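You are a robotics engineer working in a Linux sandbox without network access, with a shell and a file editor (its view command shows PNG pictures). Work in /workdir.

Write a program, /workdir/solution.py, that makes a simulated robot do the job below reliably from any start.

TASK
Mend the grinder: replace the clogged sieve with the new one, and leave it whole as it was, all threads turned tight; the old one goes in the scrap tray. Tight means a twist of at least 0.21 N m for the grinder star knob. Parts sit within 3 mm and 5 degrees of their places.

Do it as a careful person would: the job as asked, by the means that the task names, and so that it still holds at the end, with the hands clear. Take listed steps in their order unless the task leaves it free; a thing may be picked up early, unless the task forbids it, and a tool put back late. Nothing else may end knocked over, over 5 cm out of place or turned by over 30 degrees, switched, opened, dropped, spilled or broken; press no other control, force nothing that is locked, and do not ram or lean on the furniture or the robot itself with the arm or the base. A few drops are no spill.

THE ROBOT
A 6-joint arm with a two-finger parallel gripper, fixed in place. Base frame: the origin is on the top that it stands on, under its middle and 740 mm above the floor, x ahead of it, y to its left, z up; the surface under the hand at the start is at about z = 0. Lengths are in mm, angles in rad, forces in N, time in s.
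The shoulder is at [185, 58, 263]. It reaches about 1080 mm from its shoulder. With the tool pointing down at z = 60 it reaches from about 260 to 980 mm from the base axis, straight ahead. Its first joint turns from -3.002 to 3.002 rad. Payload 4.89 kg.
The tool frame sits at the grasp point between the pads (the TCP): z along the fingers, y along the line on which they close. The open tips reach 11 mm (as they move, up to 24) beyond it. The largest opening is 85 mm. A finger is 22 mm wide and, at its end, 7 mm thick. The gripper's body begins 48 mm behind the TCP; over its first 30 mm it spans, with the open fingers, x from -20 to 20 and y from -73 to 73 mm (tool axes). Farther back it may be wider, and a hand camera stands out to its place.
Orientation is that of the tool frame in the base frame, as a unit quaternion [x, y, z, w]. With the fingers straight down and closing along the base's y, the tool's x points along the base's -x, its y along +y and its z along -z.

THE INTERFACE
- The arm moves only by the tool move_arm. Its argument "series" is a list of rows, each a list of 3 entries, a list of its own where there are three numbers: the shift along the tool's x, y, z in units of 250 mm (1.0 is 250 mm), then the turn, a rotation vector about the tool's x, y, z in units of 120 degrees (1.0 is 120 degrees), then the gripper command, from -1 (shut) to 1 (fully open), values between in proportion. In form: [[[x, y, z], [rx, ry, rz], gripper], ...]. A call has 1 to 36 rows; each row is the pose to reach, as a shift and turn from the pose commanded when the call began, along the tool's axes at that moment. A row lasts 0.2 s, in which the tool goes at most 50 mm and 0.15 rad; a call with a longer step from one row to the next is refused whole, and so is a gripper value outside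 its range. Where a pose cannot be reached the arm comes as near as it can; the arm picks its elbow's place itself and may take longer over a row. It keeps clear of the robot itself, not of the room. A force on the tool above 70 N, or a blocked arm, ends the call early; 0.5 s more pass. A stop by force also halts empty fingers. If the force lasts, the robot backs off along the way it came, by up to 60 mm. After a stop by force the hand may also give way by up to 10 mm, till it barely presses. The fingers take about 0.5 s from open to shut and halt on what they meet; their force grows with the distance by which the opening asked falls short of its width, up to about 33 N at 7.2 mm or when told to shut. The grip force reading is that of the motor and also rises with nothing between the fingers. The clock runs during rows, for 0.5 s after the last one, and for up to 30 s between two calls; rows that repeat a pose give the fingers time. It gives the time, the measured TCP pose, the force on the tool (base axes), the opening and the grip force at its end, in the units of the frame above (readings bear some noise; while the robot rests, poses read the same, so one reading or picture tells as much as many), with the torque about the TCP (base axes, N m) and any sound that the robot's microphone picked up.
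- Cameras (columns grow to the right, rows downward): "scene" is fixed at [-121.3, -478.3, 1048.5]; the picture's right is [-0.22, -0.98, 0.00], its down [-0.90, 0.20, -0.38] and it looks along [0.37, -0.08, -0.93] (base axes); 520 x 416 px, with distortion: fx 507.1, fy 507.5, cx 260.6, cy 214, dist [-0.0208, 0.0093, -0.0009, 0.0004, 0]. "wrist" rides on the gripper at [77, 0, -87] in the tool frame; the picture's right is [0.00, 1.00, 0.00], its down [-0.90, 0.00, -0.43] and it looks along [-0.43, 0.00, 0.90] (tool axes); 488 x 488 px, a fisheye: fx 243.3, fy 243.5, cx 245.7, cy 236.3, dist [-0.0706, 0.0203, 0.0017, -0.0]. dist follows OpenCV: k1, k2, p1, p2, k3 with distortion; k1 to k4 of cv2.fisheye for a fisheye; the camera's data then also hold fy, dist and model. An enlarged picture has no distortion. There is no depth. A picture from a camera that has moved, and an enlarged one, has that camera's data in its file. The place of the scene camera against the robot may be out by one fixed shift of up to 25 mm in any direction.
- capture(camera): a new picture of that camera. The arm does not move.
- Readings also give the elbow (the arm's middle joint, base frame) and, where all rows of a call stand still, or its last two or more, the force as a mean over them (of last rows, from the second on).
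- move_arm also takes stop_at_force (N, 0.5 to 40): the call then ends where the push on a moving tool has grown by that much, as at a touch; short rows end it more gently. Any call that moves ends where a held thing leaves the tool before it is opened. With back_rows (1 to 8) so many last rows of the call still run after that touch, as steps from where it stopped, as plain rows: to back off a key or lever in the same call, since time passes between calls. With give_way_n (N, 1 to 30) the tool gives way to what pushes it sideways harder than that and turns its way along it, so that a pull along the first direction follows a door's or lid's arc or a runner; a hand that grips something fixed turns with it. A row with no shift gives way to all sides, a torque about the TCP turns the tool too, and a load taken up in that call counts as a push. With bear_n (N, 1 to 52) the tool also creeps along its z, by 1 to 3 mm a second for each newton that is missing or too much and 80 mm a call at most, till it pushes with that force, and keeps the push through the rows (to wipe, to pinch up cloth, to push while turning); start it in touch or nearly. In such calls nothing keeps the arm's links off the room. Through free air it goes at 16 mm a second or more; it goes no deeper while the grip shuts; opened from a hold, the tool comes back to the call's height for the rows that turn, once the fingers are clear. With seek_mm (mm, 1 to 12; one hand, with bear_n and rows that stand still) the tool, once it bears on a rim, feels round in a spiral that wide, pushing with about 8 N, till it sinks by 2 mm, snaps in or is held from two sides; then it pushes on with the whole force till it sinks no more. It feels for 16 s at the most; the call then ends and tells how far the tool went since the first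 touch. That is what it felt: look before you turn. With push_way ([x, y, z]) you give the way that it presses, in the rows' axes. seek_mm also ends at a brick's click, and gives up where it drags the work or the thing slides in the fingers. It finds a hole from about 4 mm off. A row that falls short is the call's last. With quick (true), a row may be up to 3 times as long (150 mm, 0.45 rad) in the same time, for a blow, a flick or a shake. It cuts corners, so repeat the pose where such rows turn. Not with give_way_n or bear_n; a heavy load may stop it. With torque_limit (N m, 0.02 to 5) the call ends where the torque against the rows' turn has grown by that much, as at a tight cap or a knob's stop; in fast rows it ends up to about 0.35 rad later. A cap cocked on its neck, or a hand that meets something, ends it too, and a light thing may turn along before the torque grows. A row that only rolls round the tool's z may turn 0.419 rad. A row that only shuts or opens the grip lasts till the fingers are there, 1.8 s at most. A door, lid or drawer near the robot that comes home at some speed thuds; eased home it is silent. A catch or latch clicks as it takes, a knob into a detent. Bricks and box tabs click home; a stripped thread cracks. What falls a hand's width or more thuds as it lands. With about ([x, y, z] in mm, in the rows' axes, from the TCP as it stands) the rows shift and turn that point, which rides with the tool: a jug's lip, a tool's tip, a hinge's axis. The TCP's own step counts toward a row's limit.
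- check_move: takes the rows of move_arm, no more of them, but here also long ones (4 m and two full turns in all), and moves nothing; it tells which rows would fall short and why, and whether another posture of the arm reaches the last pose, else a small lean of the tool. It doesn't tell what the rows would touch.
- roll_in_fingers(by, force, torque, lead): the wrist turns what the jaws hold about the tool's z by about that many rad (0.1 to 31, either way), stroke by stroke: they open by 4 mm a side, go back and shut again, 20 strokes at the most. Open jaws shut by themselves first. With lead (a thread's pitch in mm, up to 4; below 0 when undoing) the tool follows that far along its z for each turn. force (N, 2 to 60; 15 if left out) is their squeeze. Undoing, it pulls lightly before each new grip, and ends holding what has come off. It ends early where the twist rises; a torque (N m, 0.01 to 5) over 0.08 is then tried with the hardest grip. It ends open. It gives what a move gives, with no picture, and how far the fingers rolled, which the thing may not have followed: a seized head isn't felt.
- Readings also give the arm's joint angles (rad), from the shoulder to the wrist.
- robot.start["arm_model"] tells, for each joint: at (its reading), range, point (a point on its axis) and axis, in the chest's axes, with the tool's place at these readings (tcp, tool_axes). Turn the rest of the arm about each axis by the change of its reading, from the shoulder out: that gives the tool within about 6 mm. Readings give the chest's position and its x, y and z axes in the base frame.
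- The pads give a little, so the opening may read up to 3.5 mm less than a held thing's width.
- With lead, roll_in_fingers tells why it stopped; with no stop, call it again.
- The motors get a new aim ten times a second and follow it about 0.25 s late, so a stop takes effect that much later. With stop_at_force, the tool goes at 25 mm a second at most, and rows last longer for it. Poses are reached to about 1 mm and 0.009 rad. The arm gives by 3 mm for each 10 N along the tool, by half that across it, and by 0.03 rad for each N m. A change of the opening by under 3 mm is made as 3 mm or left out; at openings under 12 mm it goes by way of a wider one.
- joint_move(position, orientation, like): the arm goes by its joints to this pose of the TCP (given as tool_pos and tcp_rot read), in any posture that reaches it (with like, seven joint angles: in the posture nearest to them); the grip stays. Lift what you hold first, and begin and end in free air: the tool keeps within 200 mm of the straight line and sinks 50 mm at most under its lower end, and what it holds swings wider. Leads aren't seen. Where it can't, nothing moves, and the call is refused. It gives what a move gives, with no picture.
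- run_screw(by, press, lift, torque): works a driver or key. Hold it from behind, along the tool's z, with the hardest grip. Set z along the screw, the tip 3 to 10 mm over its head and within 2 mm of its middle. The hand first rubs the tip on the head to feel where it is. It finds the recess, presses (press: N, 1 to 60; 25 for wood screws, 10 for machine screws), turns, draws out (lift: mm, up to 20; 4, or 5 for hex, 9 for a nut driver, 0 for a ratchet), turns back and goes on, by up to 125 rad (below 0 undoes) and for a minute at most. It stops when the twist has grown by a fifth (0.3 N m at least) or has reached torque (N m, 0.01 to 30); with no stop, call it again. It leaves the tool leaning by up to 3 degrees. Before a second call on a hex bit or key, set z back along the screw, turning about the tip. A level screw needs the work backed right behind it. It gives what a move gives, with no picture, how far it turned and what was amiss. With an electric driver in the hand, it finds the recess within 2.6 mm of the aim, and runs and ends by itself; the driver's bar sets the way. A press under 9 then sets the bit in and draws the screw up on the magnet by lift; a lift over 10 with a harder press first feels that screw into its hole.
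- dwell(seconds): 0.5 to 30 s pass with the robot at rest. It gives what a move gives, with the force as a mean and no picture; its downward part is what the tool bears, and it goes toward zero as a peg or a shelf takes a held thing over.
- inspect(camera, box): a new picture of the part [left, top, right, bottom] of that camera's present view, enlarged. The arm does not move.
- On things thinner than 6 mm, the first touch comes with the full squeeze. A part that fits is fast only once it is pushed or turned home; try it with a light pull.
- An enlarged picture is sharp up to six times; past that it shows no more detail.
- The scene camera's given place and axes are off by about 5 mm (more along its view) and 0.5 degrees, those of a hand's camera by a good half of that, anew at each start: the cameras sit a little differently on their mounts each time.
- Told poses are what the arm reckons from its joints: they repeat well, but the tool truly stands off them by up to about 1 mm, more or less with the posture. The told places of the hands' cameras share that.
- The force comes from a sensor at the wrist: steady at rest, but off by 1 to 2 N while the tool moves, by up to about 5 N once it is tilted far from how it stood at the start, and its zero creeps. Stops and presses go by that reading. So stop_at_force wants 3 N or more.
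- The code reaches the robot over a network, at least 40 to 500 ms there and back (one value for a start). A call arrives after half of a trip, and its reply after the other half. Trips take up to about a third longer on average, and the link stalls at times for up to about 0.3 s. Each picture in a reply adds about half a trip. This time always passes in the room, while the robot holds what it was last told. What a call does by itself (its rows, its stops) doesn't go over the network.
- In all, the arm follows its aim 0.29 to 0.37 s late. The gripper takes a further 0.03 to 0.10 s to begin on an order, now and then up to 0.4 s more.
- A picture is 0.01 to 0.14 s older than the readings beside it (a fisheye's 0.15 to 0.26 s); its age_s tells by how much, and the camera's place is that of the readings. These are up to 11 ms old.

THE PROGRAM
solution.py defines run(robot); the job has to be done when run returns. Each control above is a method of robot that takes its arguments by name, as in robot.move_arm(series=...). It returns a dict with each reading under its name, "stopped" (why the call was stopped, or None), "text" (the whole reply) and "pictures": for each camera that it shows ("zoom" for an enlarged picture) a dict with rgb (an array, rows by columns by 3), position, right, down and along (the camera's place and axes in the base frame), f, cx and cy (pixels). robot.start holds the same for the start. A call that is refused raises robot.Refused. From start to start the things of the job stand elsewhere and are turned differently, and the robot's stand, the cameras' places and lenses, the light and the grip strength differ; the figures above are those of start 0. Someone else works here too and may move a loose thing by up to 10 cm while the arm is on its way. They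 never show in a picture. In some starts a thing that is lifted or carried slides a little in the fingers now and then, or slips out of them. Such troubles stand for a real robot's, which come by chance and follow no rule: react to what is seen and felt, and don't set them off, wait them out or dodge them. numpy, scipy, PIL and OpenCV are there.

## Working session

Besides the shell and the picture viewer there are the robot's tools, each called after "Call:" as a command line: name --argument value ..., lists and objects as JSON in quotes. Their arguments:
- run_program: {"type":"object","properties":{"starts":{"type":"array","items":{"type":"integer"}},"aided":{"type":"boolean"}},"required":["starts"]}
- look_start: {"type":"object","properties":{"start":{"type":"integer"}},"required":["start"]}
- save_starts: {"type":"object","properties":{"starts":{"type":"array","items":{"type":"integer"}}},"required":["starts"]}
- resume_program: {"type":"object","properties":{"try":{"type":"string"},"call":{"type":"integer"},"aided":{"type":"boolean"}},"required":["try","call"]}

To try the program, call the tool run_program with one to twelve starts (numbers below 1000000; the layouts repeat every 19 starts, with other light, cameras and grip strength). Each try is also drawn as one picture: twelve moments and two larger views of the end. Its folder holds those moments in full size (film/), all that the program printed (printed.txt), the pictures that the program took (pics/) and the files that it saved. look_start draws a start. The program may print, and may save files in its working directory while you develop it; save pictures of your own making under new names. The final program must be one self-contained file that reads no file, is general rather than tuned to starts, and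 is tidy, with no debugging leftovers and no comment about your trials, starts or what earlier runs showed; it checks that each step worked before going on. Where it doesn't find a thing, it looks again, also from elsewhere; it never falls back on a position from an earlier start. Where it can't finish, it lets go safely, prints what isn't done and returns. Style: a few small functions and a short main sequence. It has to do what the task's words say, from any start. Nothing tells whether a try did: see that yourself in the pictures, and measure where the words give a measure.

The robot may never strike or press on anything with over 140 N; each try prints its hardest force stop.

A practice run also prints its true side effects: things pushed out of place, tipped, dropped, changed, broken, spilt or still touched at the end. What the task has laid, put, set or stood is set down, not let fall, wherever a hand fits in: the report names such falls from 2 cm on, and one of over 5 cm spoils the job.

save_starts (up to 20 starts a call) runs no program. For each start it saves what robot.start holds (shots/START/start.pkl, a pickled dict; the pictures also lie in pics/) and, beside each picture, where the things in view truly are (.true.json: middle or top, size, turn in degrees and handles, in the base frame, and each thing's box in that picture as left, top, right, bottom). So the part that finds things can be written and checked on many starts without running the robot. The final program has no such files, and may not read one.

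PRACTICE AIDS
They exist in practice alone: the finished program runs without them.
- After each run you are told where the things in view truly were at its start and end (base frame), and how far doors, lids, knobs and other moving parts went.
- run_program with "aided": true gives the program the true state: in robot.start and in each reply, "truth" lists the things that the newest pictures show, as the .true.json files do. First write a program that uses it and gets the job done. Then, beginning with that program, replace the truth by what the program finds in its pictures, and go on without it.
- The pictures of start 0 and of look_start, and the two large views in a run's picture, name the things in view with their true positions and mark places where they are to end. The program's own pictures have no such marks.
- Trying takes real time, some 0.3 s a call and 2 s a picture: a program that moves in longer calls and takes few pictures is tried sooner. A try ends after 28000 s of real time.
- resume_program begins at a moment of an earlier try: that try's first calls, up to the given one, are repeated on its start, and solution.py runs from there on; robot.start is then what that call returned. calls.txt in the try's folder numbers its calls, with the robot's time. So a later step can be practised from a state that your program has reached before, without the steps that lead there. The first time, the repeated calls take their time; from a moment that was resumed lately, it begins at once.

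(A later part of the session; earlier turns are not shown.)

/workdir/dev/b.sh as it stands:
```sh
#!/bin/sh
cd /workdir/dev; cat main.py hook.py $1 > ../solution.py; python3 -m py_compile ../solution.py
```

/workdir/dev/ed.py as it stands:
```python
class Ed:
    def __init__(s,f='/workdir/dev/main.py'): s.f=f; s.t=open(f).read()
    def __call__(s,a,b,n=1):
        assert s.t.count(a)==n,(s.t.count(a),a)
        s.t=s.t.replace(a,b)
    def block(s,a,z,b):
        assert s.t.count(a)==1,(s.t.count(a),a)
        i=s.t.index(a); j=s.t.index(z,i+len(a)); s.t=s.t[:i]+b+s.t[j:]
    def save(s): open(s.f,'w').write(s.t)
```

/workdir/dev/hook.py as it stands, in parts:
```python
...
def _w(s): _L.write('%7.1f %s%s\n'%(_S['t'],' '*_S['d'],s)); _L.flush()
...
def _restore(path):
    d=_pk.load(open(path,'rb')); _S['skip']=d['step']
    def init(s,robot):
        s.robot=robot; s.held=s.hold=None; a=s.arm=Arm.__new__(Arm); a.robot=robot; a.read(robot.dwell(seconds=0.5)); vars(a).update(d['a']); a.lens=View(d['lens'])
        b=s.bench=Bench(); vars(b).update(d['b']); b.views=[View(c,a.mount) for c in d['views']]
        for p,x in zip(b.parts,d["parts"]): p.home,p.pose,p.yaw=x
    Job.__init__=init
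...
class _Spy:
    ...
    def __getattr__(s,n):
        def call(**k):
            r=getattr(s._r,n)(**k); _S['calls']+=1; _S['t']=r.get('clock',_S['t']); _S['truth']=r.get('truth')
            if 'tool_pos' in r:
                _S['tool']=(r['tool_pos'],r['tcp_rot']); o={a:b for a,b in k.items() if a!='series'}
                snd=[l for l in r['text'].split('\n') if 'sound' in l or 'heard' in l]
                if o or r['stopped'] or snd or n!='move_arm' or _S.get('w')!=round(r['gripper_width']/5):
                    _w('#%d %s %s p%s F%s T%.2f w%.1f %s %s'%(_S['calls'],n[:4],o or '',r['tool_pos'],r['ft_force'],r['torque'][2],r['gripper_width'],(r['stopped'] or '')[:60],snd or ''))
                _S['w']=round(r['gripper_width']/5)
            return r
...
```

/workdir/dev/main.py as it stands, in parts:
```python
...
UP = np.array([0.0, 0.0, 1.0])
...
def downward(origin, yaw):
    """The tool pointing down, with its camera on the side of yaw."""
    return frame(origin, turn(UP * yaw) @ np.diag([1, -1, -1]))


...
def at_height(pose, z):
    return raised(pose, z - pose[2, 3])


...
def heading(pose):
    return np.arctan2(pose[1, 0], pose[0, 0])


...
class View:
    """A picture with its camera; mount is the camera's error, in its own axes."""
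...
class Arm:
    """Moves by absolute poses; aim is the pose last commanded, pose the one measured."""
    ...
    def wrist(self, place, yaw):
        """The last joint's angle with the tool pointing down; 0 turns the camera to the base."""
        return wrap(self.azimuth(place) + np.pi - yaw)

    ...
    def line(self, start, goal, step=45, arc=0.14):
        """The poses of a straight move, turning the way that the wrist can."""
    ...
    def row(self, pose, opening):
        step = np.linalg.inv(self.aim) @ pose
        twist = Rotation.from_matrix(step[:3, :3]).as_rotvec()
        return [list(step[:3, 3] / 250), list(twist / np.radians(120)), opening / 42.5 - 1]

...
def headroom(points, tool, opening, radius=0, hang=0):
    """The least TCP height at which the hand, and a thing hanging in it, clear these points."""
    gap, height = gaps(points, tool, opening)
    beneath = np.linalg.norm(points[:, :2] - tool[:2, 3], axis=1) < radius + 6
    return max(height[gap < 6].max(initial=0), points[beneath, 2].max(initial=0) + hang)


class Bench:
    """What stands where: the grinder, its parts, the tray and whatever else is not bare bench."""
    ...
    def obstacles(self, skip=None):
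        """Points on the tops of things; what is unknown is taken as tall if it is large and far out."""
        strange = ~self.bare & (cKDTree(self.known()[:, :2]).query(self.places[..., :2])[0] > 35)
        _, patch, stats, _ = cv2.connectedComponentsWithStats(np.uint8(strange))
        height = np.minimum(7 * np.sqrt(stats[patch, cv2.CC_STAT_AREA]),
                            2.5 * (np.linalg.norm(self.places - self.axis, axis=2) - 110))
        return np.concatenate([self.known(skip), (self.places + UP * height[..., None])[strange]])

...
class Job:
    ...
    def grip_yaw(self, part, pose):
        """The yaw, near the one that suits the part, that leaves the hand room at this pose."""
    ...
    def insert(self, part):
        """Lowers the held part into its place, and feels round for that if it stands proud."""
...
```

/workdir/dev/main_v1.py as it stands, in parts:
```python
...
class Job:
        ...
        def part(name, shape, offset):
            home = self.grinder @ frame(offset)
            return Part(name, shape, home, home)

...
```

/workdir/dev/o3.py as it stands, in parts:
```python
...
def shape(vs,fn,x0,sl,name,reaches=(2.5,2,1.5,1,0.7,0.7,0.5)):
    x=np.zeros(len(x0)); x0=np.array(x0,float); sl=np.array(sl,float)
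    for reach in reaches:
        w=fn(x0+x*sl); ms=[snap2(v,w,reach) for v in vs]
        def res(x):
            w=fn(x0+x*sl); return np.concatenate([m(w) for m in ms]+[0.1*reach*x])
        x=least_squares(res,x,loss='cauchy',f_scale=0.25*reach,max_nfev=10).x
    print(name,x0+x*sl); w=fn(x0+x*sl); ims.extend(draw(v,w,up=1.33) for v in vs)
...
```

```bash
cd /workdir; sed -n 800,1159p dev/main.py
```

```text
    def free_place(self, part):
        """A pose on bare bench near the grinder that the hand can reach, with room to spare."""
        places, obstacles = self.bench.free_places(part, part.home), self.bench.obstacles(part)
        while len(places):
            pose = frame(places[0], part.pose[:3, :3])
            tool = downward(places[0] + UP * part.shape.grip, self.grip_yaw(part, pose))
            if room(obstacles, tool, part.shape.width + 17) > 12 and self.arm.reaches(
                    at_height(tool, TRAVEL_Z), *[frame(35 * unit(a)) @ tool for a in np.arange(6) * np.pi / 3]):
                return pose
            places = places[np.linalg.norm(places - places[0], axis=1) > 25]
        raise Failure(f"there is no room to put the {part.name} down")

    # Handling parts

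    def grasp(self, part, z):
        """Goes down round the part, which has just been examined, with open jaws."""
        arm = self.arm
        on_stud = part.shape is KNOB and self.bench.is_home(part)
        arm.jaws(part.shape.width + (7 if on_stud else 17))
        grip = downward([*part.pose[:2, 3], z], heading(arm.aim))
        if not arm.go(raised(grip, 45), stop_at_force=8):
            arm.settle(raised(grip, 45))
            if not arm.feel(-45, 6):
                return arm.settle(grip)
        raise Mishap(f"the fingers met something above the {part.name}")

    def holds(self, part):
        return abs(self.arm.width - part.shape.width) < 4

    def pick(self, part):
        """Takes the part, which has just been examined, and draws it off its place."""
        arm = self.arm
        self.grasp(part, part.pose[2, 3] + part.shape.grip)
        arm.jaws(0)
        if not self.holds(part):
            raise Mishap(f"the {part.name} is not in the fingers")
        self.held, self.hold, part.before = part, np.linalg.inv(arm.pose) @ part.pose, self.bench.views
        if arm.feel(self.bench.is_home(part) * part.shape.socket + 8, 20):
            arm.feel(-10, 15)
            self.release(part)
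            raise Mishap(f"the {part.name} is stuck")

    def measure_hold(self, part):
        """Looks at how the part sits in the fingers, in which it may have slid."""
        shape, pose = part.shape, self.arm.pose @ self.hold
        view = self.arm.zoom(pose[:3, 3] + UP * shape.height * 0.6, shape.radius + 15)
        places = np.array([grid(pose[:3, 3] + UP * z, 1.6, 0.8) for z in np.arange(-16, 3, 0.8)])
        turns = shape.turns(pose, 12) if shape is KNOB else [pose[:3, :3]]
        _, pose = search([view], shape.edges[::2], places, turns)[0]
        score, pose = refine([view], shape.edges, pose, np.array([1, 1, 2, 0.01, 0.01, 0.05 * bool(shape.fold)]))
        if score < shape.match * 0.55 or not self.holds(part):
            raise Mishap(f"the {part.name} is askew in the fingers")
        self.hold = np.linalg.inv(self.arm.pose) @ pose

    def tool_for(self, target, yaw=None):
        """The tool pose that brings the held part to the target; with a yaw, the part may turn."""
        grip = np.linalg.inv(self.hold)
        return (target if yaw is None else upright(target[:3, 3], yaw - heading(grip))) @ grip

    def carry(self, part, goal, hang=0):
        """Carries the held part to the tool's goal, keeping just above what lies beneath it."""
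        arm, obstacles = self.arm, self.bench.obstacles(part)
        way = [arm.aim] + arm.line(arm.aim, at_height(goal, arm.aim[2, 3]), 16)
        need = np.array([headroom(obstacles, pose, part.shape.width, part.shape.radius, max(hang, self.hold[2, 3]))
                         for pose in way]) + CLEARANCE
        need[-1] = max(need[-1], goal[2, 3])
        need = np.minimum(np.maximum.accumulate(need), np.maximum.accumulate(need[::-1])[::-1])
        poses, level = [], arm.aim[2, 3]
        for a, b, z in zip(way, way[1:], np.maximum(need[:-1], need[1:])):
            poses += [at_height(a, z)] * 2 * int(abs(z - level) > 3) + [at_height(b, z)]
            level = z
        arm.go(*poses)

    def release(self, part, gap=12):
        self.arm.jaws(part.shape.width + gap)
        self.held = part.before = None
        self.arm.feel(30, 10)

    def set_down(self, part, target, yaw):
        arm, goal = self.arm, self.tool_for(target, yaw)
        self.carry(part, goal)
        arm.go(at_height(arm.aim, goal[2, 3] - 6), stop_at_force=4)
        if abs(arm.pose[2, 3] - goal[2, 3] - 7) > 11:
            raise Mishap(f"the {part.name} finds no footing")
        part.pose = upright(target[:3, 3], heading(arm.pose @ self.hold))
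        self.release(part)

    def insert(self, part):
        """Lowers the held part into its place, and feels round for that if it stands proud."""
        arm, shape = self.arm, part.shape
        yaw = self.grip_yaw(part, part.home) if shape in (KNOB, SIEVE) else None
        self.carry(part, self.tool_for(part.home, yaw))
        self.measure_hold(part)
        goal = self.tool_for(part.home, yaw)
        arm.go(at_height(goal, max(arm.aim[2, 3], goal[2, 3] + shape.socket + 6)))
        if not arm.go(raised(goal, shape.socket + 4), stop_at_force=6):
            arm.settle(raised(goal, shape.socket + 4), self.hold[2, 3])
            arm.feel(-shape.socket - 11, 8)
        if arm.pose[2, 3] - goal[2, 3] > 2.5:
            arm.seek()
            arm.feel(-shape.socket, 6)
        if arm.pose[2, 3] - goal[2, 3] > 2.5:
            raise Mishap(f"the {part.name} does not go into its place")
        part.pose = part.home
        self.release(part, 7 if shape is KNOB else 12)

    def has_swing_room(self, place, yaw, obstacles):
        """Whether the hand, with its camera toward yaw, may lean both ways above this place."""
        arm = self.arm
        along, across, z = ((obstacles - place * [1, 1, 0]) @ turn(UP * yaw)).T
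        barred = (np.abs(across) < 70) & (np.abs(along) < 150) & (z > np.abs(along) / 2 - 35)
        barred |= (np.hypot(along + 210, across) < 150) & (z > 80)
        tool = downward([*place[:2], 30], yaw)
        return abs(arm.wrist(place, yaw)) < 1.5 and not barred.any() and arm.reaches(
            raised(tool, 200), tilted(tool, -0.55), tilted(tool, 1.05), raised(tilted(tool, 1.05), 60))

    def righting_place(self, part):
        """A (place, yaw) near the part at which the hand has the room to stand it up."""
        places, obstacles = self.bench.free_places(part, part.pose), self.bench.obstacles(part)
        while len(places):
            for wrist in (0.5, -0.5, 0.95, -0.95, 1.4, -1.4):
                yaw = heading(self.arm.above(places[0], 0, wrist))
                if self.has_swing_room(places[0], yaw, obstacles):
                    return places[0], yaw
            places = places[np.linalg.norm(places - places[0], axis=1) > 30]
        raise Failure(f"there is no room to stand the {part.name} up")

    def toppled_grip(self, part):
        """The (tool pose, width) that takes a toppled part, with the camera toward its top if there is room."""
        arm, shape, obstacles = self.arm, part.shape, self.bench.obstacles(part)
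        tilt, top = lean(part.pose), np.arctan2(part.pose[1, 2], part.pose[0, 2])
        waist, width = part.point(shape.waist[0]), shape.waist[1]
        if tilt < 0.6:
            tool = downward(part.point(shape.grip), self.grip_yaw(part, upright(part.pose[:3, 3])))
            return frame(tool[:3, 3], leaning(top, tilt) @ tool[:3, :3]), shape.width
        yaws = top + np.arange(0, 2 * np.pi, np.pi / (8 if tilt > 2.9 else 1))
        tools = [downward(waist + UP * 16, arm.within_limit(waist, yaw)) for yaw in yaws]
        for tool in tools[:1] if tilt <= 2.9 else tools:
            if self.has_swing_room(waist, heading(tool), obstacles):
                return tilted(tool, -0.52, 16), width
        return max(tools, key=lambda tool: min(room(obstacles, tool, width + 17), 5)), width

    def tip(self, part):
        """Takes a toppled part to where there is room and puts it down turned toward upright."""
        arm = self.arm
        grip, width = self.toppled_grip(part)
        place, yaw = self.righting_place(part)
        start = grip @ frame([0, 0, -60])
        if not self.hover(downward(start[:3, 3], heading(start))):
            raise Mishap(f"the {part.name} is out of reach")
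        arm.jaws(min(width + 17, 85))
        if arm.go(start, stop_at_force=8) or arm.go(grip, stop_at_force=6):
            raise Mishap(f"the fingers met something above the {part.name}")
        arm.jaws(0)
        if abs(arm.width - width) > 5:
            raise Mishap(f"the {part.name} is not in the fingers")
        self.held, self.hold = part, np.linalg.inv(arm.pose) @ part.pose
        arm.feel(30, 20)
        arm.go(downward(arm.aim[:3, 3], heading(arm.aim)))
        top = (arm.aim @ self.hold)[:3, 2] @ turn(UP * heading(arm.aim))
        angle = min(np.arctan2(top[0], top[2]), 1.05) if top[2] > -0.8 else 1.05
        if angle < -0.6:
            yaw, angle = yaw + np.pi, 0
        goal = tilted(downward(place, yaw), angle, 16)
        lowest = placed(part.shape.edges, goal @ self.hold)[:, 0, 2].min()
        goal = raised(goal, -min(lowest - 8, -30))
        self.carry(part, downward(goal[:3, 3] + UP * 20, yaw), part.shape.radius + 25)
        arm.go(raised(goal, 20))
        arm.feel(-60, 4)
        part.pose = arm.pose @ self.hold
        part.pose = upright(part.pose[:3, 3] * [1, 1, 0], heading(part.pose))
        arm.loosen()
        self.held = None
        arm.go(arm.aim @ frame([0, 0, -50]))
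        arm.go(downward(arm.aim[:3, 3] + UP * 60, yaw))

    def stand_up(self, part):
        """Makes sure that the part, which has just been located, stands upright."""
        for _ in range(TRIES):
            if lean(part.pose) < 0.1:
                return
            self.tip(part)
            self.locate(part)
        raise Mishap(f"the {part.name} does not stand up")

    def recover(self):
        """Frees the hand after a mishap, setting down what it still holds."""
        arm, part = self.arm, self.held
        if part is not None:
            pose = arm.pose @ self.hold
            part.pose = upright(pose[:3, 3] * [1, 1, 0], heading(pose))
            if self.holds(part):
                arm.feel(part.shape.socket, 20)
                spot = self.free_place(part)
                return self.set_down(part, spot, self.grip_yaw(part, spot))
            if apart(pose, part.home) < 10:
                part.pose = part.home
        self.held = None
        arm.loosen()
        if arm.pose[2, 3] < TRAVEL_Z:
            arm.feel(50, 20)
        arm.jaws(85)

    def repeat(self, step, part):
        """Does a step, recovering from mishaps in between."""
        trouble = None
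        for _ in range(TRIES):
            try:
                if trouble:
                    self.recover()
                return step(part)
            except (Mishap, self.robot.Refused) as mishap:
                trouble = mishap
        raise Failure(str(trouble))

    # Threads

    def strokes(self, start, end, count, rows, **options):
        """Turns the knob by strokes from yaw start to yaw end; ends gripping it."""
        arm = self.arm
        place, gap = arm.aim[:3, 3], KNOB.width + 7
        way, yaw = [], start + wrap(heading(arm.aim) - start)
        for _ in range(count):
            way += [(downward(place, y), gap) for y in np.linspace(yaw, start, 3)]
            way += [(downward(place, y), 0) for y in [*np.linspace(start, end, rows + 1), end]]
            yaw = end
        return arm.follow(way, **options)

    def unscrew(self, knob):
        """Undoes the knob, which has just been examined, till a light pull lifts it."""
        arm = self.arm
        knob.home = frame([*knob.pose[:2, 3], EAR_Z + THREAD], knob.home[:3, :3])
        low, high = self.swing(knob.home[:3, 3], knob.yaw)
        self.grasp(knob, STROKE_Z)
        for batch in range(1, 26):
            self.strokes(low, high, 5, 2)
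            if not self.holds(knob):
                raise Mishap(f"the {knob.name} is not in the fingers")
            if batch * 5 * (high - low) > 9 * np.pi:
                rest = arm.lift
                arm.go(raised(arm.aim, 3))
                free = rest - arm.lift < 2.5
                arm.go(raised(arm.aim, -3))
                if free:
                    knob.pose = knob.home
                    return self.release(knob, 7)
        raise Mishap(f"the {knob.name} does not come loose")

    def wring(self, start, end):
        """Turns the knob on in small steps; True once it stands a steady twist of TIGHT."""
        arm, place = self.arm, self.arm.aim[:3, 3]
        arm.jaws(KNOB.width + 7)
        arm.go(downward(place, start))
        zero = arm.twist
        arm.jaws(0)
        for yaw in np.linspace(start, end, 17)[1:]:
            arm.go(downward(place, yaw))
            if arm.twist - zero > TIGHT:
                return True
        return False

    def tighten(self, knob):
        """Runs the knob, which has just been examined, down its thread and turns it tight."""
        low, high = self.swing(knob.home[:3, 3], knob.yaw)
        self.grasp(knob, STROKE_Z)
        for _ in range(25):
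            if self.strokes(high, low, 4, 4, torque_limit=0.3) and self.wring(high, low):
                knob.pose = raised(knob.home, -THREAD)
                return self.release(knob, 7)
        raise Mishap(f"the {knob.name} does not tighten")

    # The steps

    def take_off(self, part):
        self.locate(part)
        if self.bench.is_home(part) and part.shape is KNOB:
            self.unscrew(part)
        self.stand_up(part)
        if part.pose[2, 3] > BOX_Z / 2:
            self.survey()
            spot = self.free_place(part)
            self.locate(part)
            self.pick(part)
            self.set_down(part, spot, self.grip_yaw(part, spot))
            self.locate(part)

    def aim_at_tray(self, part):
        """Looks at the tray from above; the jaws are to open along its long side."""
        arm, bench = self.arm, self.bench
        self.survey()
        if bench.tray is None:
            raise Mishap("the scrap tray was not found")
        place = bench.tray[:3, 3]
        part.yaw = min(heading(bench.tray) + np.array([-0.5, 0.5]) * np.pi, key=lambda a: abs(arm.wrist(place, a)))
        arm.hop(downward(place + UP * TRAVEL_Z, part.yaw), SURVEY_Z)
        tray = spot_tray(arm.look(), place)
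        if tray is not None:
            bench.tray = tray

    def scrap(self, part):
        bench = self.bench
        self.aim_at_tray(part)
        self.locate(part)
        if not bench.is_scrapped(part):
            self.stand_up(part)
            self.pick(part)
            self.set_down(part, raised(bench.tray, TRAY_Z), part.yaw)
            self.aim_at_tray(part)
            if not (self.examine(part) and bench.is_scrapped(part)):
                raise Mishap(f"the {part.name} is not in the tray")

    def fit(self, part):
        bench = self.bench
        if part is bench.throat:
            part.home = frame([*bench.new.pose[:2, 3], THROAT_Z], part.home[:3, :3])
        self.survey()
        self.locate(part)
        if not bench.is_home(part):
            self.stand_up(part)
            self.pick(part)
            self.insert(part)
            self.confirm(part)

    def fasten(self, knob):
        self.fit(knob)
        self.tighten(knob)
        self.confirm(knob)

    def confirm(self, part):
        if not (self.examine(part) and self.bench.is_home(part)):
            raise Mishap(f"the {part.name} is not in its place")

    def withdraw(self):
        """Lets go of anything still held, on a footing, and takes the hand clear."""
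        arm = self.arm
        with suppress(Mishap, self.robot.Refused):
            if self.held is not None and self.holds(self.held):
                arm.feel(-arm.pose[2, 3], 4)
            arm.loosen()
        arm.go(at_height(arm.aim, SURVEY_Z))


def run(robot):
    job = Job(robot)
    bench = job.bench
    steps = [(job.measure, bench.cover), (job.hunt, bench.new),
             *[(job.take_off, part) for part in (*bench.knobs, bench.cover, bench.throat)],
             (job.scrap, bench.old),
             *[(job.fit, part) for part in (bench.new, bench.throat, bench.cover)],
             *[(job.fasten, knob) for knob in bench.knobs]]
    try:
        while steps:
            job.repeat(*steps[0])
            steps.pop(0)
        print("The grinder is mended.")
    except Failure as failure:
        print(f"Stopped because {failure}. Not done:",
              "; ".join(f"{step.__name__.replace('_', ' ')} the {part.name}" for step, part in steps))
    job.withdraw()
```

```bash
cd /workdir/runs; for s in 0 7 13 15; do echo "== $s"; cat 021_start$s/printed.txt | head -20; done; grep -n "STATE" 021_start0/log.txt; tail -60 021_start7/log.txt | cut -c1-200
```

```text
== 0
DROP star knob 3 at [62, -39, 140] -> [([60, -36, 107], 0)]
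1334 #663 hunt the cover was not found
Stopped because the cover was not found. Not done: take off the cover; take off the feed throat; scrap the clogged sieve; fit the new sieve; fit the feed throat; fit the cover; fasten the star knob 1; fasten the star knob 2; fasten the star knob 3
end 1368.8 calls 665 real 770
== 7
982 #368 hunt the cover was not found
Stopped because the cover was not found. Not done: take off the cover; take off the feed throat; scrap the clogged sieve; fit the new sieve; fit the feed throat; fit the cover; fasten the star knob 1; fasten the star knob 2; fasten the star knob 3
end 1017.8 calls 370 real 601
== 13
DROP star knob 3 at [74, 92, 90] -> [([74, 75, 83], 50)]
978 #457 hunt the star knob 3 was not found
Stopped because the star knob 3 was not found. Not done: take off the star knob 3; take off the cover; take off the feed throat; scrap the clogged sieve; fit the new sieve; fit the feed throat; fit the cover; fasten the star knob 1; fasten the star knob 2; fasten the star knob 3
end 985.4 calls 459 real 468
== 15
1331 #586 pick the star knob 1 is not in the fingers
1518 #702 hunt the star knob 1 was not found
Stopped because the star knob 1 was not found. Not done: fasten the star knob 1; fasten the star knob 2; fasten the star knob 3
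end 1526.0 calls 704 real 617
55:  124.7 STATE 83 step 2 take_off star knob 1
111:  325.2 STATE 142 step 3 take_off star knob 2
189:  582.6 STATE 235 step 4 take_off star knob 3
342: 1097.2 STATE 568 step 5 take_off cover
  790.9    #282 move {'stop_at_force': 6} p[168.2, -619.5, 126.0] F[-1.1, 0.8, 1.3] T-0.04 w36.8  
  797.6    settle 5 miss [0.2, 0.3, 0.2]
  799.1   #288 move  p[168.7, -619.1, 125.9] F[-2.4, -0.1, 0.5] T-0.04 w30.4  
  800.8   #289 move {'stop_at_force': 20} p[168.9, -619.3, 139.2] F[-0.3, 0.8, 0.6] T-0.06 w30.4  
  800.8  > set_down  star knob 3@<168.7 -619.7 96.4 y-75.9 l0.0> <253.8 -698.7 0.0 y-90.0 l0.0> 4.94
  800.8   > carry  star knob 3@<168.7 -619.7 96.4 y-75.9 l0.0> <253.3 -698.3 29.5 y-77.0 l0.1>
  817.4   #292 move {'stop_at_force': 4} p[252.5, -698.8, 30.0] F[-0.5, -0.1, 1.2] T-0.05 w30.4 stopped in row 3: the force on the tool changed by as much a 
  817.4   > release  star knob 3@<253.8 -698.7 0.0 y-31.6 l0.0>
  818.9    #293 move  p[252.5, -698.7, 30.0] F[-0.2, 0.1, 0.2] T-0.04 w42.3  
  821.3    #294 move {'stop_at_force': 10} p[252.4, -698.7, 59.8] F[1.2, 0.6, 0.7] T-0.05 w42.3  
  821.3  > locate  star knob 3@<253.8 -698.7 0.0 y-31.6 l0.0>
  821.3   > examine  star knob 3@<253.8 -698.7 0.0 y-31.6 l0.0>
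  825.6    view 38 truth [('ar knob', [253.0, -700.0, 11.0], 95.0, 0), ('r cover', [218.0, -560.0, 128.0], -90.0, 0)]
  825.6    = search [v38] -> [[0.86 <253.8 -698.7 0.0 y-31.6 l0.0>]] (0s)
  825.6    = refine [v38] -> [0.90 <253.5 -699.1 0.8 y-31.2 l0.0>] (0s)
  825.6   = examine  -> True
  827.6 #300 dwel {'seconds': 0.5} p[253.8, -698.7, 90.0] F[-0.1, 1.0, 1.1] T-0.06 w42.3  
  827.6 STATE 300 step 5 take_off cover
  827.6 > take_off  cover@<203.8 -558.7 82.0 y-90.0 l0.0>
  827.6  > locate  cover@<203.8 -558.7 82.0 y-90.0 l0.0>
  827.6   > examine  cover@<203.8 -558.7 82.0 y-90.0 l0.0>
  827.6   = examine  -> False
  827.6   > hunt  cover@<203.8 -558.7 82.0 y-90.0 l0.0>
  827.6    > survey 
  833.9     view 39 truth [(' throat', [203.0, -560.0, 124.0], -90.0, 0), ('r cover', [218.0, -560.0, 128.0], -90.0, 0)]
  841.4     view 40 truth [(' throat', [203.0, -560.0, 124.0], -90.0, 0), ('r cover', [218.0, -560.0, 128.0], -90.0, 0)]
  848.9     view 41 truth [(' throat', [203.0, -560.0, 124.0], -90.0, 0), ('r cover', [218.0, -560.0, 128.0], -90.0, 0)]
  848.9     = spot_tray v41 -> <198.8 -815.7 0.0 y90.0 l0.0> (0s)
  848.9     = spot_tray v40 -> <198.8 -811.7 0.0 y90.0 l0.0> (0s)
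  848.9     = spot_tray v39 -> <200.8 -814.7 0.0 y90.0 l0.0> (0s)
  848.9    = search [v41 v40 v39] -> [[0.20 <356.8 -615.7 0.0 y-80.0 l0.0>] [0.19 <203.8 -792.7 0.0 y-80.0 l0.0>] [0.19 <371.8 -390.7 0.0 y-60.0 l0.0>]] (42s)
  886.9    view 42 truth [(' throat', [203.0, -560.0, 124.0], -90.0, 0), ('r cover', [218.0, -560.0, 128.0], -90.0, 0)]
  894.9    view 43 truth [(' throat', [203.0, -560.0, 124.0], -90.0, 0), ('r cover', [218.0, -560.0, 128.0], -90.0, 0)]
  894.9    = search [v42 v43] -> [[0.22 <197.8 -783.7 4.0 y-40.0 l0.0>] [0.22 <203.8 -768.7 0.0 y-60.0 l0.0>] [0.21 <200.8 -750.7 0.0 y-50.0 l0.0>]] (27s)
  928.0    view 44 truth [('ar knob', [434.0, -557.0, 11.0], -78.0, 0), ('w sieve', [385.0, -624.0, 17.0], 53.0, 0)]
  928.0    = search [v44] -> [[0.36 <257.8 -573.7 82.0 y-40.0 l0.0>] [0.31 <272.8 -573.7 110.0 y-40.0 l0.0>] [0.30 <245.8 -585.7 82.0 y-140.0 l0.0>]] (12s)
  928.0    > examine  cover@<257.8 -573.7 82.0 y-40.0 l0.0>
  948.2     view 45 truth [('r cover', [218.0, -560.0, 128.0], -90.0, 0), (' throat', [203.0, -560.0, 124.0], -90.0, 0)]
  948.2     = search [v45] -> [[0.12 <245.8 -562.5 82.0 y-25.0 l0.0>]] (0s)
  948.2     = refine [v45] -> [0.08 <245.5 -562.8 82.2 y-24.8 l0.0>] (0s)
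  948.2    = examine  -> False
  948.2    > examine  cover@<272.8 -573.7 110.0 y-40.0 l0.0>
  953.5     view 46 truth [('r cover', [218.0, -560.0, 128.0], -90.0, 0), (' throat', [203.0, -560.0, 124.0], -90.0, 0)]
  953.5     = search [v46] -> [[0.11 <277.6 -583.3 110.0 y-85.0 l0.0>]] (0s)
  953.5     = refine [v46] -> [0.06 <277.3 -582.9 110.0 y-84.2 l0.0>] (0s)
  953.5    = examine  -> False
  953.5    > examine  cover@<245.8 -585.7 82.0 y-140.0 l0.0>
  959.0     view 47 truth [('r cover', [218.0, -560.0, 128.0], -90.0, 0), (' throat', [203.0, -560.0, 124.0], -90.0, 0)]
  959.0     = search [v47] -> [[0.13 <242.6 -586.5 82.0 y-180.0 l0.0>]] (0s)
  959.0     = refine [v47] -> [0.09 <243.3 -587.8 79.0 y179.1 l0.0>] (0s)
  959.0    = examine  -> False
  970.2    view 48 truth [(' throat', [203.0, -560.0, 124.0], -90.0, 0), ('r cover', [218.0, -560.0, 128.0], -90.0, 0)]
  977.5    view 49 truth [(' throat', [203.0, -560.0, 124.0], -90.0, 0), ('r cover', [218.0, -560.0, 128.0], -90.0, 0)]
  982.3    view 50 truth [(' throat', [203.0, -560.0, 124.0], -90.0, 0), ('r cover', [218.0, -560.0, 128.0], -90.0, 0)]
  982.3    = search [v48 v49 v50] -> [[0.21 <182.8 -756.7 0.0 y-110.0 l0.0>] [0.21 <263.8 -570.7 70.0 y-50.0 l0.0>] [0.21 <173.8 -768.7 0.0 y-150.0 l0.0>]] (40s)
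  982.3   ! hunt Failure: the cover was not found
  982.3  ! locate Failure: the cover was not found
  982.3 ! take_off Failure: the cover was not found
  982.3 > withdraw 
 1016.5  #369 move  p[-46.4, -558.2, 330.0] F[0.5, -0.6, 0.1] T-0.04 w50.4  
```

```bash
cd /workdir/dev; cat > o8.py <<'E'
import sys,pickle; sys.path.insert(0,'.')
from main import *
def load(path):
    d=pickle.load(open(path,'rb'))
    a=Arm.__new__(Arm); vars(a).update(d['a']); a.lens=View(d['lens'])
    b=Bench(); vars(b).update(d['b']); b.views=[View(c,a.mount) for c in d['views']]
    for p,x in zip(b.parts,d["parts"]): p.home,p.pose,p.yaw=x
    j=Job.__new__(Job); j.arm=a; j.bench=b; return j
if __name__=='__main__':
  ims=[]
  for path in sys.argv[1:]:
    j=load(path); a,b=j.arm,j.bench; part=b.cover
    goal=downward(part.pose[:3,3]+UP*(part.shape.grip+60), j.grip_yaw(part,part.pose))
    ob=b.obstacles(); way=a.line(a.aim,goal,10)
    print(path,[int(headroom(ob,p,a.opening)+15) for p in way]); print(a.wrist(a.aim[:3,3],heading(a.aim)),a.wrist(goal[:3,3],heading(goal)))
    im=np.zeros((501,501,3),np.uint8); 
    im[:]=cv2.resize(np.uint8(b.bare)*90,(501,501),interpolation=cv2.INTER_NEAREST)[...,None]
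    for p in ob:
        q=((p-b.axis)[:2]/2+250).astype(int); z=min(255,max(0,int(p[2]*0.7))); cv2.circle(im,(int(q[0]),int(q[1])),1,(255-z,60,z),-1)
    q=((a.aim[:3,3]-b.axis)[:2]/2+250).astype(int); cv2.circle(im,(int(q[0]),int(q[1])),4,(0,255,0),-1)
    ims.append(im[::-1])
  cv2.imwrite('a.png',np.hstack(ims))
E
python3 o8.py ../runs/021_start7/state300.pkl ../runs/021_start0/state568.pkl
```

```text
../runs/021_start7/state300.pkl [75, 74, 109, 108, 109, 120, 131, 131, 144, 180, 180, 180, 180, 214, 214, 214, 214, 214, 214, 213, 214, 214, 214, 214, 214]
3.0 -0.5061780322533362
../runs/021_start0/state568.pkl [60, 60, 60, 60, 60, 26, 26, 26, 16, 16, 28, 28, 72, 72, 72, 73, 121, 121, 122, 121, 121, 130, 164, 179, 213, 213, 213, 213, 213, 213, 213, 213]
2.844257370504831 -0.42726003679653335
```

View /workdir/dev/a.png

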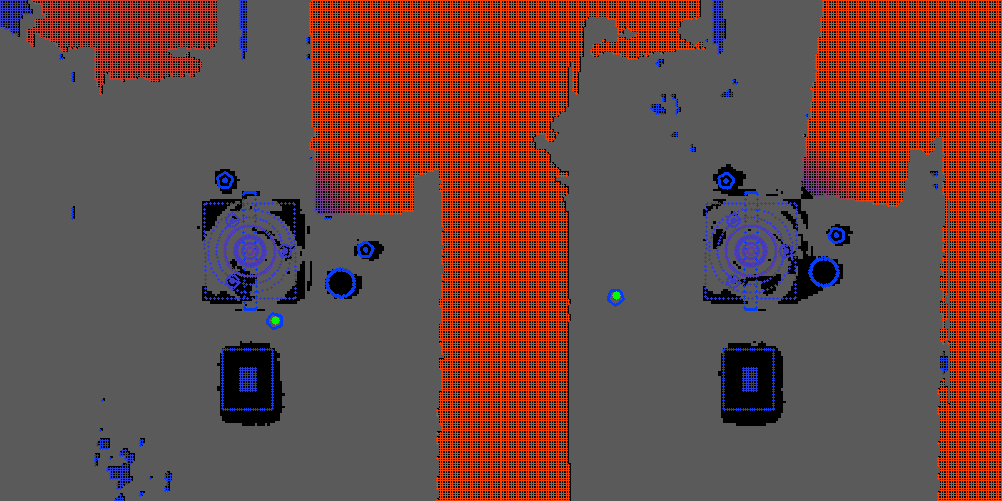

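```bash
cd /workdir/dev; python3 - <<'E'
from ed import Ed
e=Ed('/workdir/dev/hook.py')
e("""            if 'tool_pos' in r:
""","""            if n=='check_move' and 'fall short' in r['text']: _w('#%d check %d rows: %s'%(_S['calls'],len(k['series']),r['text'][:_S.get('ck',160)].replace('\\n',' ')))
            if 'tool_pos' in r:
""")
e.save()
E
cat > x2.py <<'E'
_restore('/workdir/runs/021_start7/state300.pkl')
def _run(robot):
    j=Job(robot); a,b=j.arm,j.bench; part=b.cover
    goal=downward(part.pose[:3,3]+UP*(part.shape.grip+60), j.grip_yaw(part,part.pose))
    for step,arc in ((200,1.0),(200,0.5),(100,0.3),(45,0.14)):
        goals=[at_height(a.aim,235),at_height(goal,235),goal]
        way=[pose for p,q in zip([a.aim,*goals],goals) for pose in a.line(p,q,step,arc)]
        r=robot.check_move(series=[a.row(p,a.opening) for p in way[:36]])
        print(step,arc,len(way),r['text'])
        if arc==1.0: print(np.round([a.row(p,0)[1] for p in way],2).tolist())
E
./b.sh x2.py
```

```text
(no output)
```

Call:
resume_program --try "021_start7" --call 300

```text
start 7: the program ran to its end; ended at 830 s after 5 calls; force stops 0; side effects: none; picture: runs/022_start7/film.png
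truly, at the start (base frame, mm): new sieve middle [385.0, -624.0, 17.0], turned 53.0 degrees; feed throat middle [203.0, -560.0, 124.0], turned -90.0 degrees; grinder cover middle [218.0, -560.0, 128.0], turned -90.0 degrees; grinder star knob middle [273.0, -560.0, 101.0], turned -90.0 degrees; grinder star knob middle [168.0, -499.0, 101.0], turned -90.0 degrees; grinder star knob middle [168.0, -621.0, 101.0], turned -90.0 degrees; scrap tray top [198.0, -820.0, 4.0], turned -90.0 degrees
truly, at the end (base frame, mm): new sieve middle [385.0, -624.0, 17.0], turned 53.0 degrees; grinder cover middle [218.0, -560.0, 128.0], turned -90.0 degrees; grinder star knob middle [434.0, -557.0, 11.0], turned -78.0 degrees; grinder star knob middle [153.0, -420.0, 11.0], turned -149.0 degrees; grinder star knob middle [253.0, -700.0, 11.0], turned 95.0 degrees; scrap tray top [198.0, -820.0, 4.0], turned -90.0 degrees; scrap tray middle [198.0, -820.0, 14.0], turned -90.0 degrees
200 1.0 6 would fall short: row 5, 6 (row 5: joint 6 at its end (1 is at the shoulder); short by 18.0 mm and 2.723 rad; another posture of the arm reaches the last pose)
[[-0.0, -0.0, 0.0], [-0.0, -0.0, -0.41], [0.0, 0.0, -0.82], [0.0, 0.0, -1.23], [0.0, 0.0, 1.36], [0.0, 0.0, 1.36]]
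200 0.5 9 would fall short: row 8, 9 (row 8: joint 6 at its end (1 is at the shoulder); short by 9.0 mm and 2.723 rad; another posture of the arm reaches the last pose)
100 0.3 15 would fall short: row 13, 14, 15 (row 13: joint 6 at its end (1 is at the shoulder); short by 6.0 mm and 3.002 rad; another posture of the arm reaches the last pose)
45 0.14 30 would fall short: row 27, 28, 29, 30 (row 27: joint 6 at its end (1 is at the shoulder); short by 3.0 mm and 3.002 rad; another posture of the arm reaches the last pose)
end 828.9 calls 5 real 0
```

```bash
cd /workdir/runs; cat 021_start2/printed.txt; grep -n "set_down\|DROP\|STATE\|! \|hunt\|> tip\|passed its" 021_start2/log.txt | cut -c1-190 | head -70; ls 021_start2 | grep -v pkl; ls 021_start2/film
```

```text
DROP cover at [0, 0, 105] -> [([1, 15, 128], 0)]
1126 #453 hunt the cover was not found
Stopped because the cover was not found. Not done: take off the cover; take off the feed throat; scrap the clogged sieve; fit the new sieve; fit the feed throat; fit the cover; fasten the star knob 1; fasten the star knob 2; fasten the star knob 3
end 1130.5 calls 455 real 687
16:   45.5 > hunt  new sieve@<609.4 153.4 82.0 y0.0 l0.0>
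31:   75.7 STATE 49 step 2 take_off star knob 1
74:  274.1  > set_down  star knob 1@<548.5 118.7 96.5 y30.7 l0.0> <439.4 153.4 0.0 y0.0 l0.0> 2.79
87:  290.1 STATE 126 step 3 take_off star knob 2
119:  450.2   > hunt  star knob 2@<609.7 223.7 96.0 y0.0 l0.0>
141:  485.5  > set_down  star knob 2@<609.7 224.1 96.8 y27.7 l0.0> <629.4 343.4 0.0 y0.0 l0.0> 0.00
154:  510.0 STATE 202 step 4 take_off star knob 3
186:  690.4   > hunt  star knob 3@<670.2 118.2 96.0 y0.0 l0.0>
208:  742.7  > set_down  star knob 3@<670.5 118.6 97.1 y-34.3 l0.0> <669.4 293.4 0.0 y0.0 l0.0> 7.85
221:  765.8 STATE 323 step 5 take_off cover
255:  818.1   #355 DROP cover at [0, 0, 105] -> [([1, 15, 128], 0)]
256:  818.1  ! pick Mishap: test drop
257:  818.1 ! take_off Mishap: test drop
264:  824.8   > hunt  cover@<609.4 153.4 82.0 y0.0 l0.0>
314: 1126.3   ! hunt Failure: the cover was not found
315: 1126.3  ! locate Failure: the cover was not found
316: 1126.3 ! take_off Failure: the cover was not found
calls.txt
film
film.png
log.txt
pics
printed.txt
solution.py
00_0s.png
01_30s.png
02_72s.png
03_95s.png
04_171s.png
05_250s.png
06_361s.png
07_512s.png
08_726s.png
09_849s.png
10_992s.png
11_1131s.png
```

View /workdir/runs/021_start2/film.png

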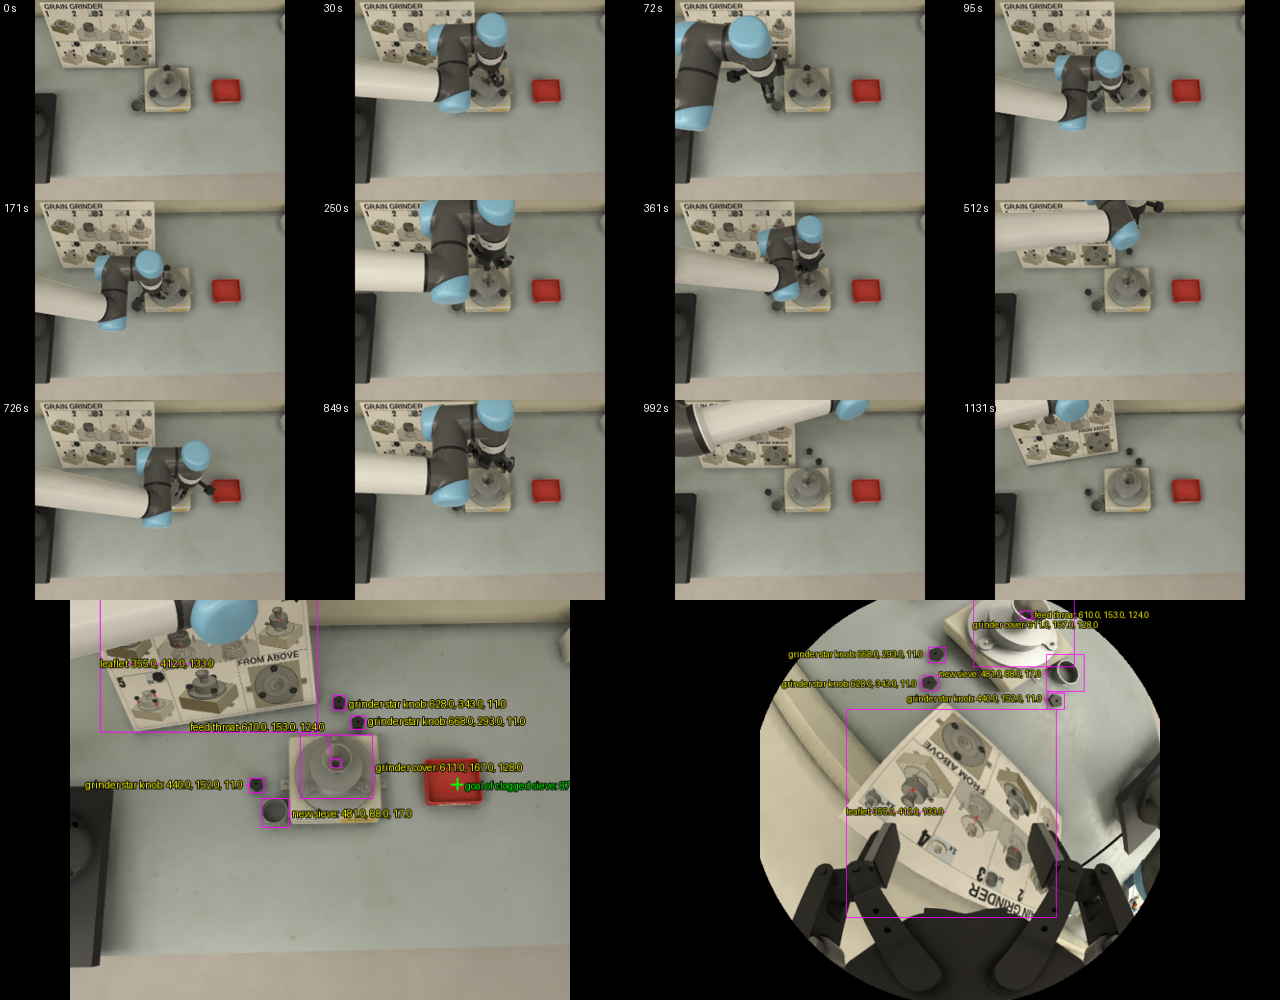

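```bash
cd /workdir/runs; sed -n 256,320p 021_start2/log.txt | cut -c1-210; tail -42 021_start2/calls.txt | cut -c1-150
```

```text
  818.1  ! pick Mishap: test drop
  818.1 ! take_off Mishap: test drop
  818.1 > recover 
  820.0  #356 move  p[608.9, 153.9, 198.9] F[-2.1, 1.7, 10.2] T0.06 w7.2  
  823.0  #357 move {'stop_at_force': 20} p[609.1, 153.2, 245.0] F[0.1, -0.3, -0.3] T-0.02 w7.2  
  824.8  #358 move  p[609.0, 153.2, 244.9] F[0.1, -0.1, -0.4] T-0.02 w85.2  
  824.8 > take_off  cover@<609.4 153.4 82.0 y0.0 l0.0>
  824.8  > locate  cover@<609.4 153.4 82.0 y0.0 l0.0>
  824.8   > hunt  cover@<609.4 153.4 82.0 y0.0 l0.0>
  824.8    > survey 
  830.8     view 44 truth [(' throat', [610.0, 153.0, 124.0], -1.0, 0), ('r cover', [611.0, 167.0, 128.0], 0.0, 0)]
  837.6     view 45 truth [(' throat', [610.0, 153.0, 124.0], -1.0, 0), ('r cover', [611.0, 167.0, 128.0], 0.0, 0)]
  844.4     view 46 truth [(' throat', [610.0, 153.0, 124.0], -1.0, 0), ('r cover', [611.0, 167.0, 128.0], 0.0, 0)]
  844.4     = spot_tray v44 -> <865.4 149.4 0.0 y180.0 l0.0> (0s)
  844.4     = spot_tray v45 -> <862.4 147.4 0.0 y180.0 l0.0> (0s)
  844.4     = spot_tray v46 -> <865.4 150.4 0.0 y180.0 l0.0> (0s)
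  844.4    = spot_changes [v40 v41 v42] -> [[285.45, 315.393, 46.5] [573.45, 564.393, 46.5] [450.45, 306.393, 46.5]] (0s)
  844.4    > scrutinize  cover@<609.4 153.4 82.0 y0.0 l0.0> [285.45, 315.393, 46.5] 0.00
  844.4    = scrutinize  -> False
  844.4    > scrutinize  cover@<609.4 153.4 82.0 y0.0 l0.0> [573.45, 564.393, 46.5] 0.00
  844.4    = scrutinize  -> False
  844.4    > scrutinize  cover@<609.4 153.4 82.0 y0.0 l0.0> [450.45, 306.393, 46.5] 0.00
  844.4    = scrutinize  -> False
  844.4    > scrutinize  cover@<609.4 153.4 82.0 y0.0 l0.0> [609.45, 153.393, 128.5] 0.00
  849.1     view 47 truth [(' throat', [610.0, 153.0, 124.0], -1.0, 0), ('r cover', [611.0, 167.0, 128.0], 0.0, 0)]
  856.1     view 48 truth [(' throat', [610.0, 153.0, 124.0], -1.0, 0), ('r cover', [611.0, 167.0, 128.0], 0.0, 0)]
  863.1     view 49 truth [(' throat', [610.0, 153.0, 124.0], -1.0, 0), ('r cover', [611.0, 167.0, 128.0], 0.0, 0)]
  863.1     = spot_lying [v47 v48 v49] -> [0.34 <610.0 149.9 75.0 y1.7 l4.1>] (9s)
  863.1    = scrutinize  -> False
  863.1    = search [v44 v45 v46] -> [[0.22 <471.4 306.4 0.0 y10.0 l0.0>] [0.20 <840.4 159.4 0.0 y10.0 l0.0>] [0.20 <159.4 102.4 0.0 y-60.0 l0.0>]] (42s)
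  900.2    view 50 truth [(' throat', [610.0, 153.0, 124.0], -1.0, 0), ('r cover', [611.0, 167.0, 128.0], 0.0, 0)]
  907.2    view 51 truth [(' throat', [610.0, 153.0, 124.0], -1.0, 0), ('r cover', [611.0, 167.0, 128.0], 0.0, 0)]
  907.2    = search [v50 v51] -> [[0.24 <468.4 309.4 0.0 y30.0 l0.0>] [0.22 <816.4 147.4 0.0 y40.0 l0.0>] [0.21 <480.4 285.4 0.0 y-60.0 l0.0>]] (28s)
  942.6    view 52 truth [('ap tray', [870.0, 148.0, 14.0], 0.0, 0), ('r cover', [611.0, 167.0, 128.0], 0.0, 0)]
  949.6    view 53 truth [('ap tray', [870.0, 148.0, 14.0], 0.0, 0), ('r cover', [611.0, 167.0, 128.0], 0.0, 0)]
  949.6    = search [v52 v53] -> [[0.28 <867.4 144.4 0.0 y-50.0 l0.0>] [0.22 <861.4 159.4 4.0 y20.0 l0.0>] [0.22 <162.4 -14.6 0.0 y30.0 l0.0>]] (27s)
  949.6    > examine  cover@<867.4 144.4 0.0 y-50.0 l0.0>
  983.4     view 54 truth [('ap tray', [870.0, 148.0, 14.0], 0.0, 0), ('r cover', [611.0, 167.0, 128.0], 0.0, 0)]
  983.4     = search [v54] -> [[0.27 <862.6 134.0 0.0 y-80.0 l0.0>]] (0s)
  983.4     = refine [v54] -> [0.23 <863.1 133.7 1.1 y-80.2 l0.0>] (0s)
  983.4    = examine  -> False
  991.9    view 55 truth [('ar knob', [668.0, 293.0, 11.0], -75.0, 0), ('ar knob', [628.0, 343.0, 11.0], -6.0, 0)]
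  998.9    view 56 truth [('ar knob', [668.0, 293.0, 11.0], -75.0, 0), ('ar knob', [628.0, 343.0, 11.0], -6.0, 0)]
 1005.9    view 57 truth [('ar knob', [668.0, 293.0, 11.0], -75.0, 0), ('ar knob', [628.0, 343.0, 11.0], -6.0, 0)]
 1005.9    = search [v55 v56 v57] -> [[0.23 <603.4 135.4 70.0 y-20.0 l0.0>] [0.22 <633.4 192.4 70.0 y30.0 l0.0>] [0.21 <624.4 165.4 93.0 y-10.0 l0.0>]] (38s)
 1043.1    view 58 truth [('ar knob', [440.0, 152.0, 11.0], 35.0, 0), ('w sieve', [481.0, 88.0, 17.0], -158.0, 0)]
 1050.2    view 59 truth [('ar knob', [440.0, 152.0, 11.0], 35.0, 0), ('w sieve', [481.0, 88.0, 17.0], -158.0, 0)]
 1050.2    = search [v58 v59] -> [[0.23 <456.4 90.4 0.0 y10.0 l0.0>] [0.23 <366.4 285.4 0.0 y30.0 l0.0>] [0.22 <663.4 147.4 82.0 y20.0 l0.0>]] (27s)
 1084.5    view 60 truth [('w sieve', [481.0, 88.0, 17.0], -158.0, 0), (' throat', [610.0, 153.0, 124.0], -1.0, 0)]
 1091.5    view 61 truth [('w sieve', [481.0, 88.0, 17.0], -158.0, 0), (' throat', [610.0, 153.0, 124.0], -1.0, 0)]
 1091.5    = search [v60 v61] -> [[0.29 <489.4 372.4 0.0 y10.0 l0.0>] [0.26 <465.4 369.4 0.0 y-10.0 l0.0>] [0.25 <477.4 318.4 0.0 y-10.0 l0.0>]] (28s)
 1091.5    > examine  cover@<489.4 372.4 0.0 y10.0 l0.0>
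 1126.3     view 62 truth [('ar knob', [628.0, 343.0, 11.0], -6.0, 0), ('ar knob', [668.0, 293.0, 11.0], -75.0, 0)]
 1126.3     = search [v62] -> [[0.26 <486.2 367.6 0.0 y35.0 l0.0>]] (0s)
 1126.3     = refine [v62] -> [0.25 <485.9 368.0 -0.5 y34.2 l0.0>] (0s)
 1126.3    = examine  -> False
 1126.3    > examine  cover@<465.4 369.4 0.0 y-10.0 l0.0>
 1126.3    = examine  -> False
 1126.3   ! hunt Failure: the cover was not found
 1126.3  ! locate Failure: the cover was not found
 1126.3 ! take_off Failure: the cover was not found
 1126.3 > withdraw 
414 986.3 s move_arm
415 990.7 s move_arm
416 991.9 s move_arm
417 992.1 s capture
418 992.4 s check_move
419 993.5 s move_arm
420 997.7 s move_arm
421 998.9 s move_arm
422 999.1 s capture
423 999.4 s check_move
424 1000.5 s move_arm
425 1004.7 s move_arm
426 1005.9 s move_arm
427 1006.1 s capture
428 1036.3 s check_move
429 1037.5 s move_arm
430 1041.9 s move_arm
431 1043.1 s move_arm
432 1043.3 s capture
433 1043.6 s check_move
434 1044.8 s move_arm
435 1049.0 s move_arm
436 1050.2 s move_arm
437 1050.3 s capture
438 1077.2 s check_move
439 1077.3 s check_move
440 1078.5 s move_arm
441 1083.3 s move_arm
442 1084.5 s move_arm
443 1084.7 s capture
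444 1085.0 s check_move
445 1086.2 s move_arm
446 1090.3 s move_arm
447 1091.5 s move_arm
448 1091.7 s capture
449 1120.1 s check_move
450 1121.3 s move_arm
451 1124.3 s move_arm
452 1126.3 s move_arm
453 1126.5 s inspect
454 1128.5 s move_arm
455 1130.5 s move_arm
```

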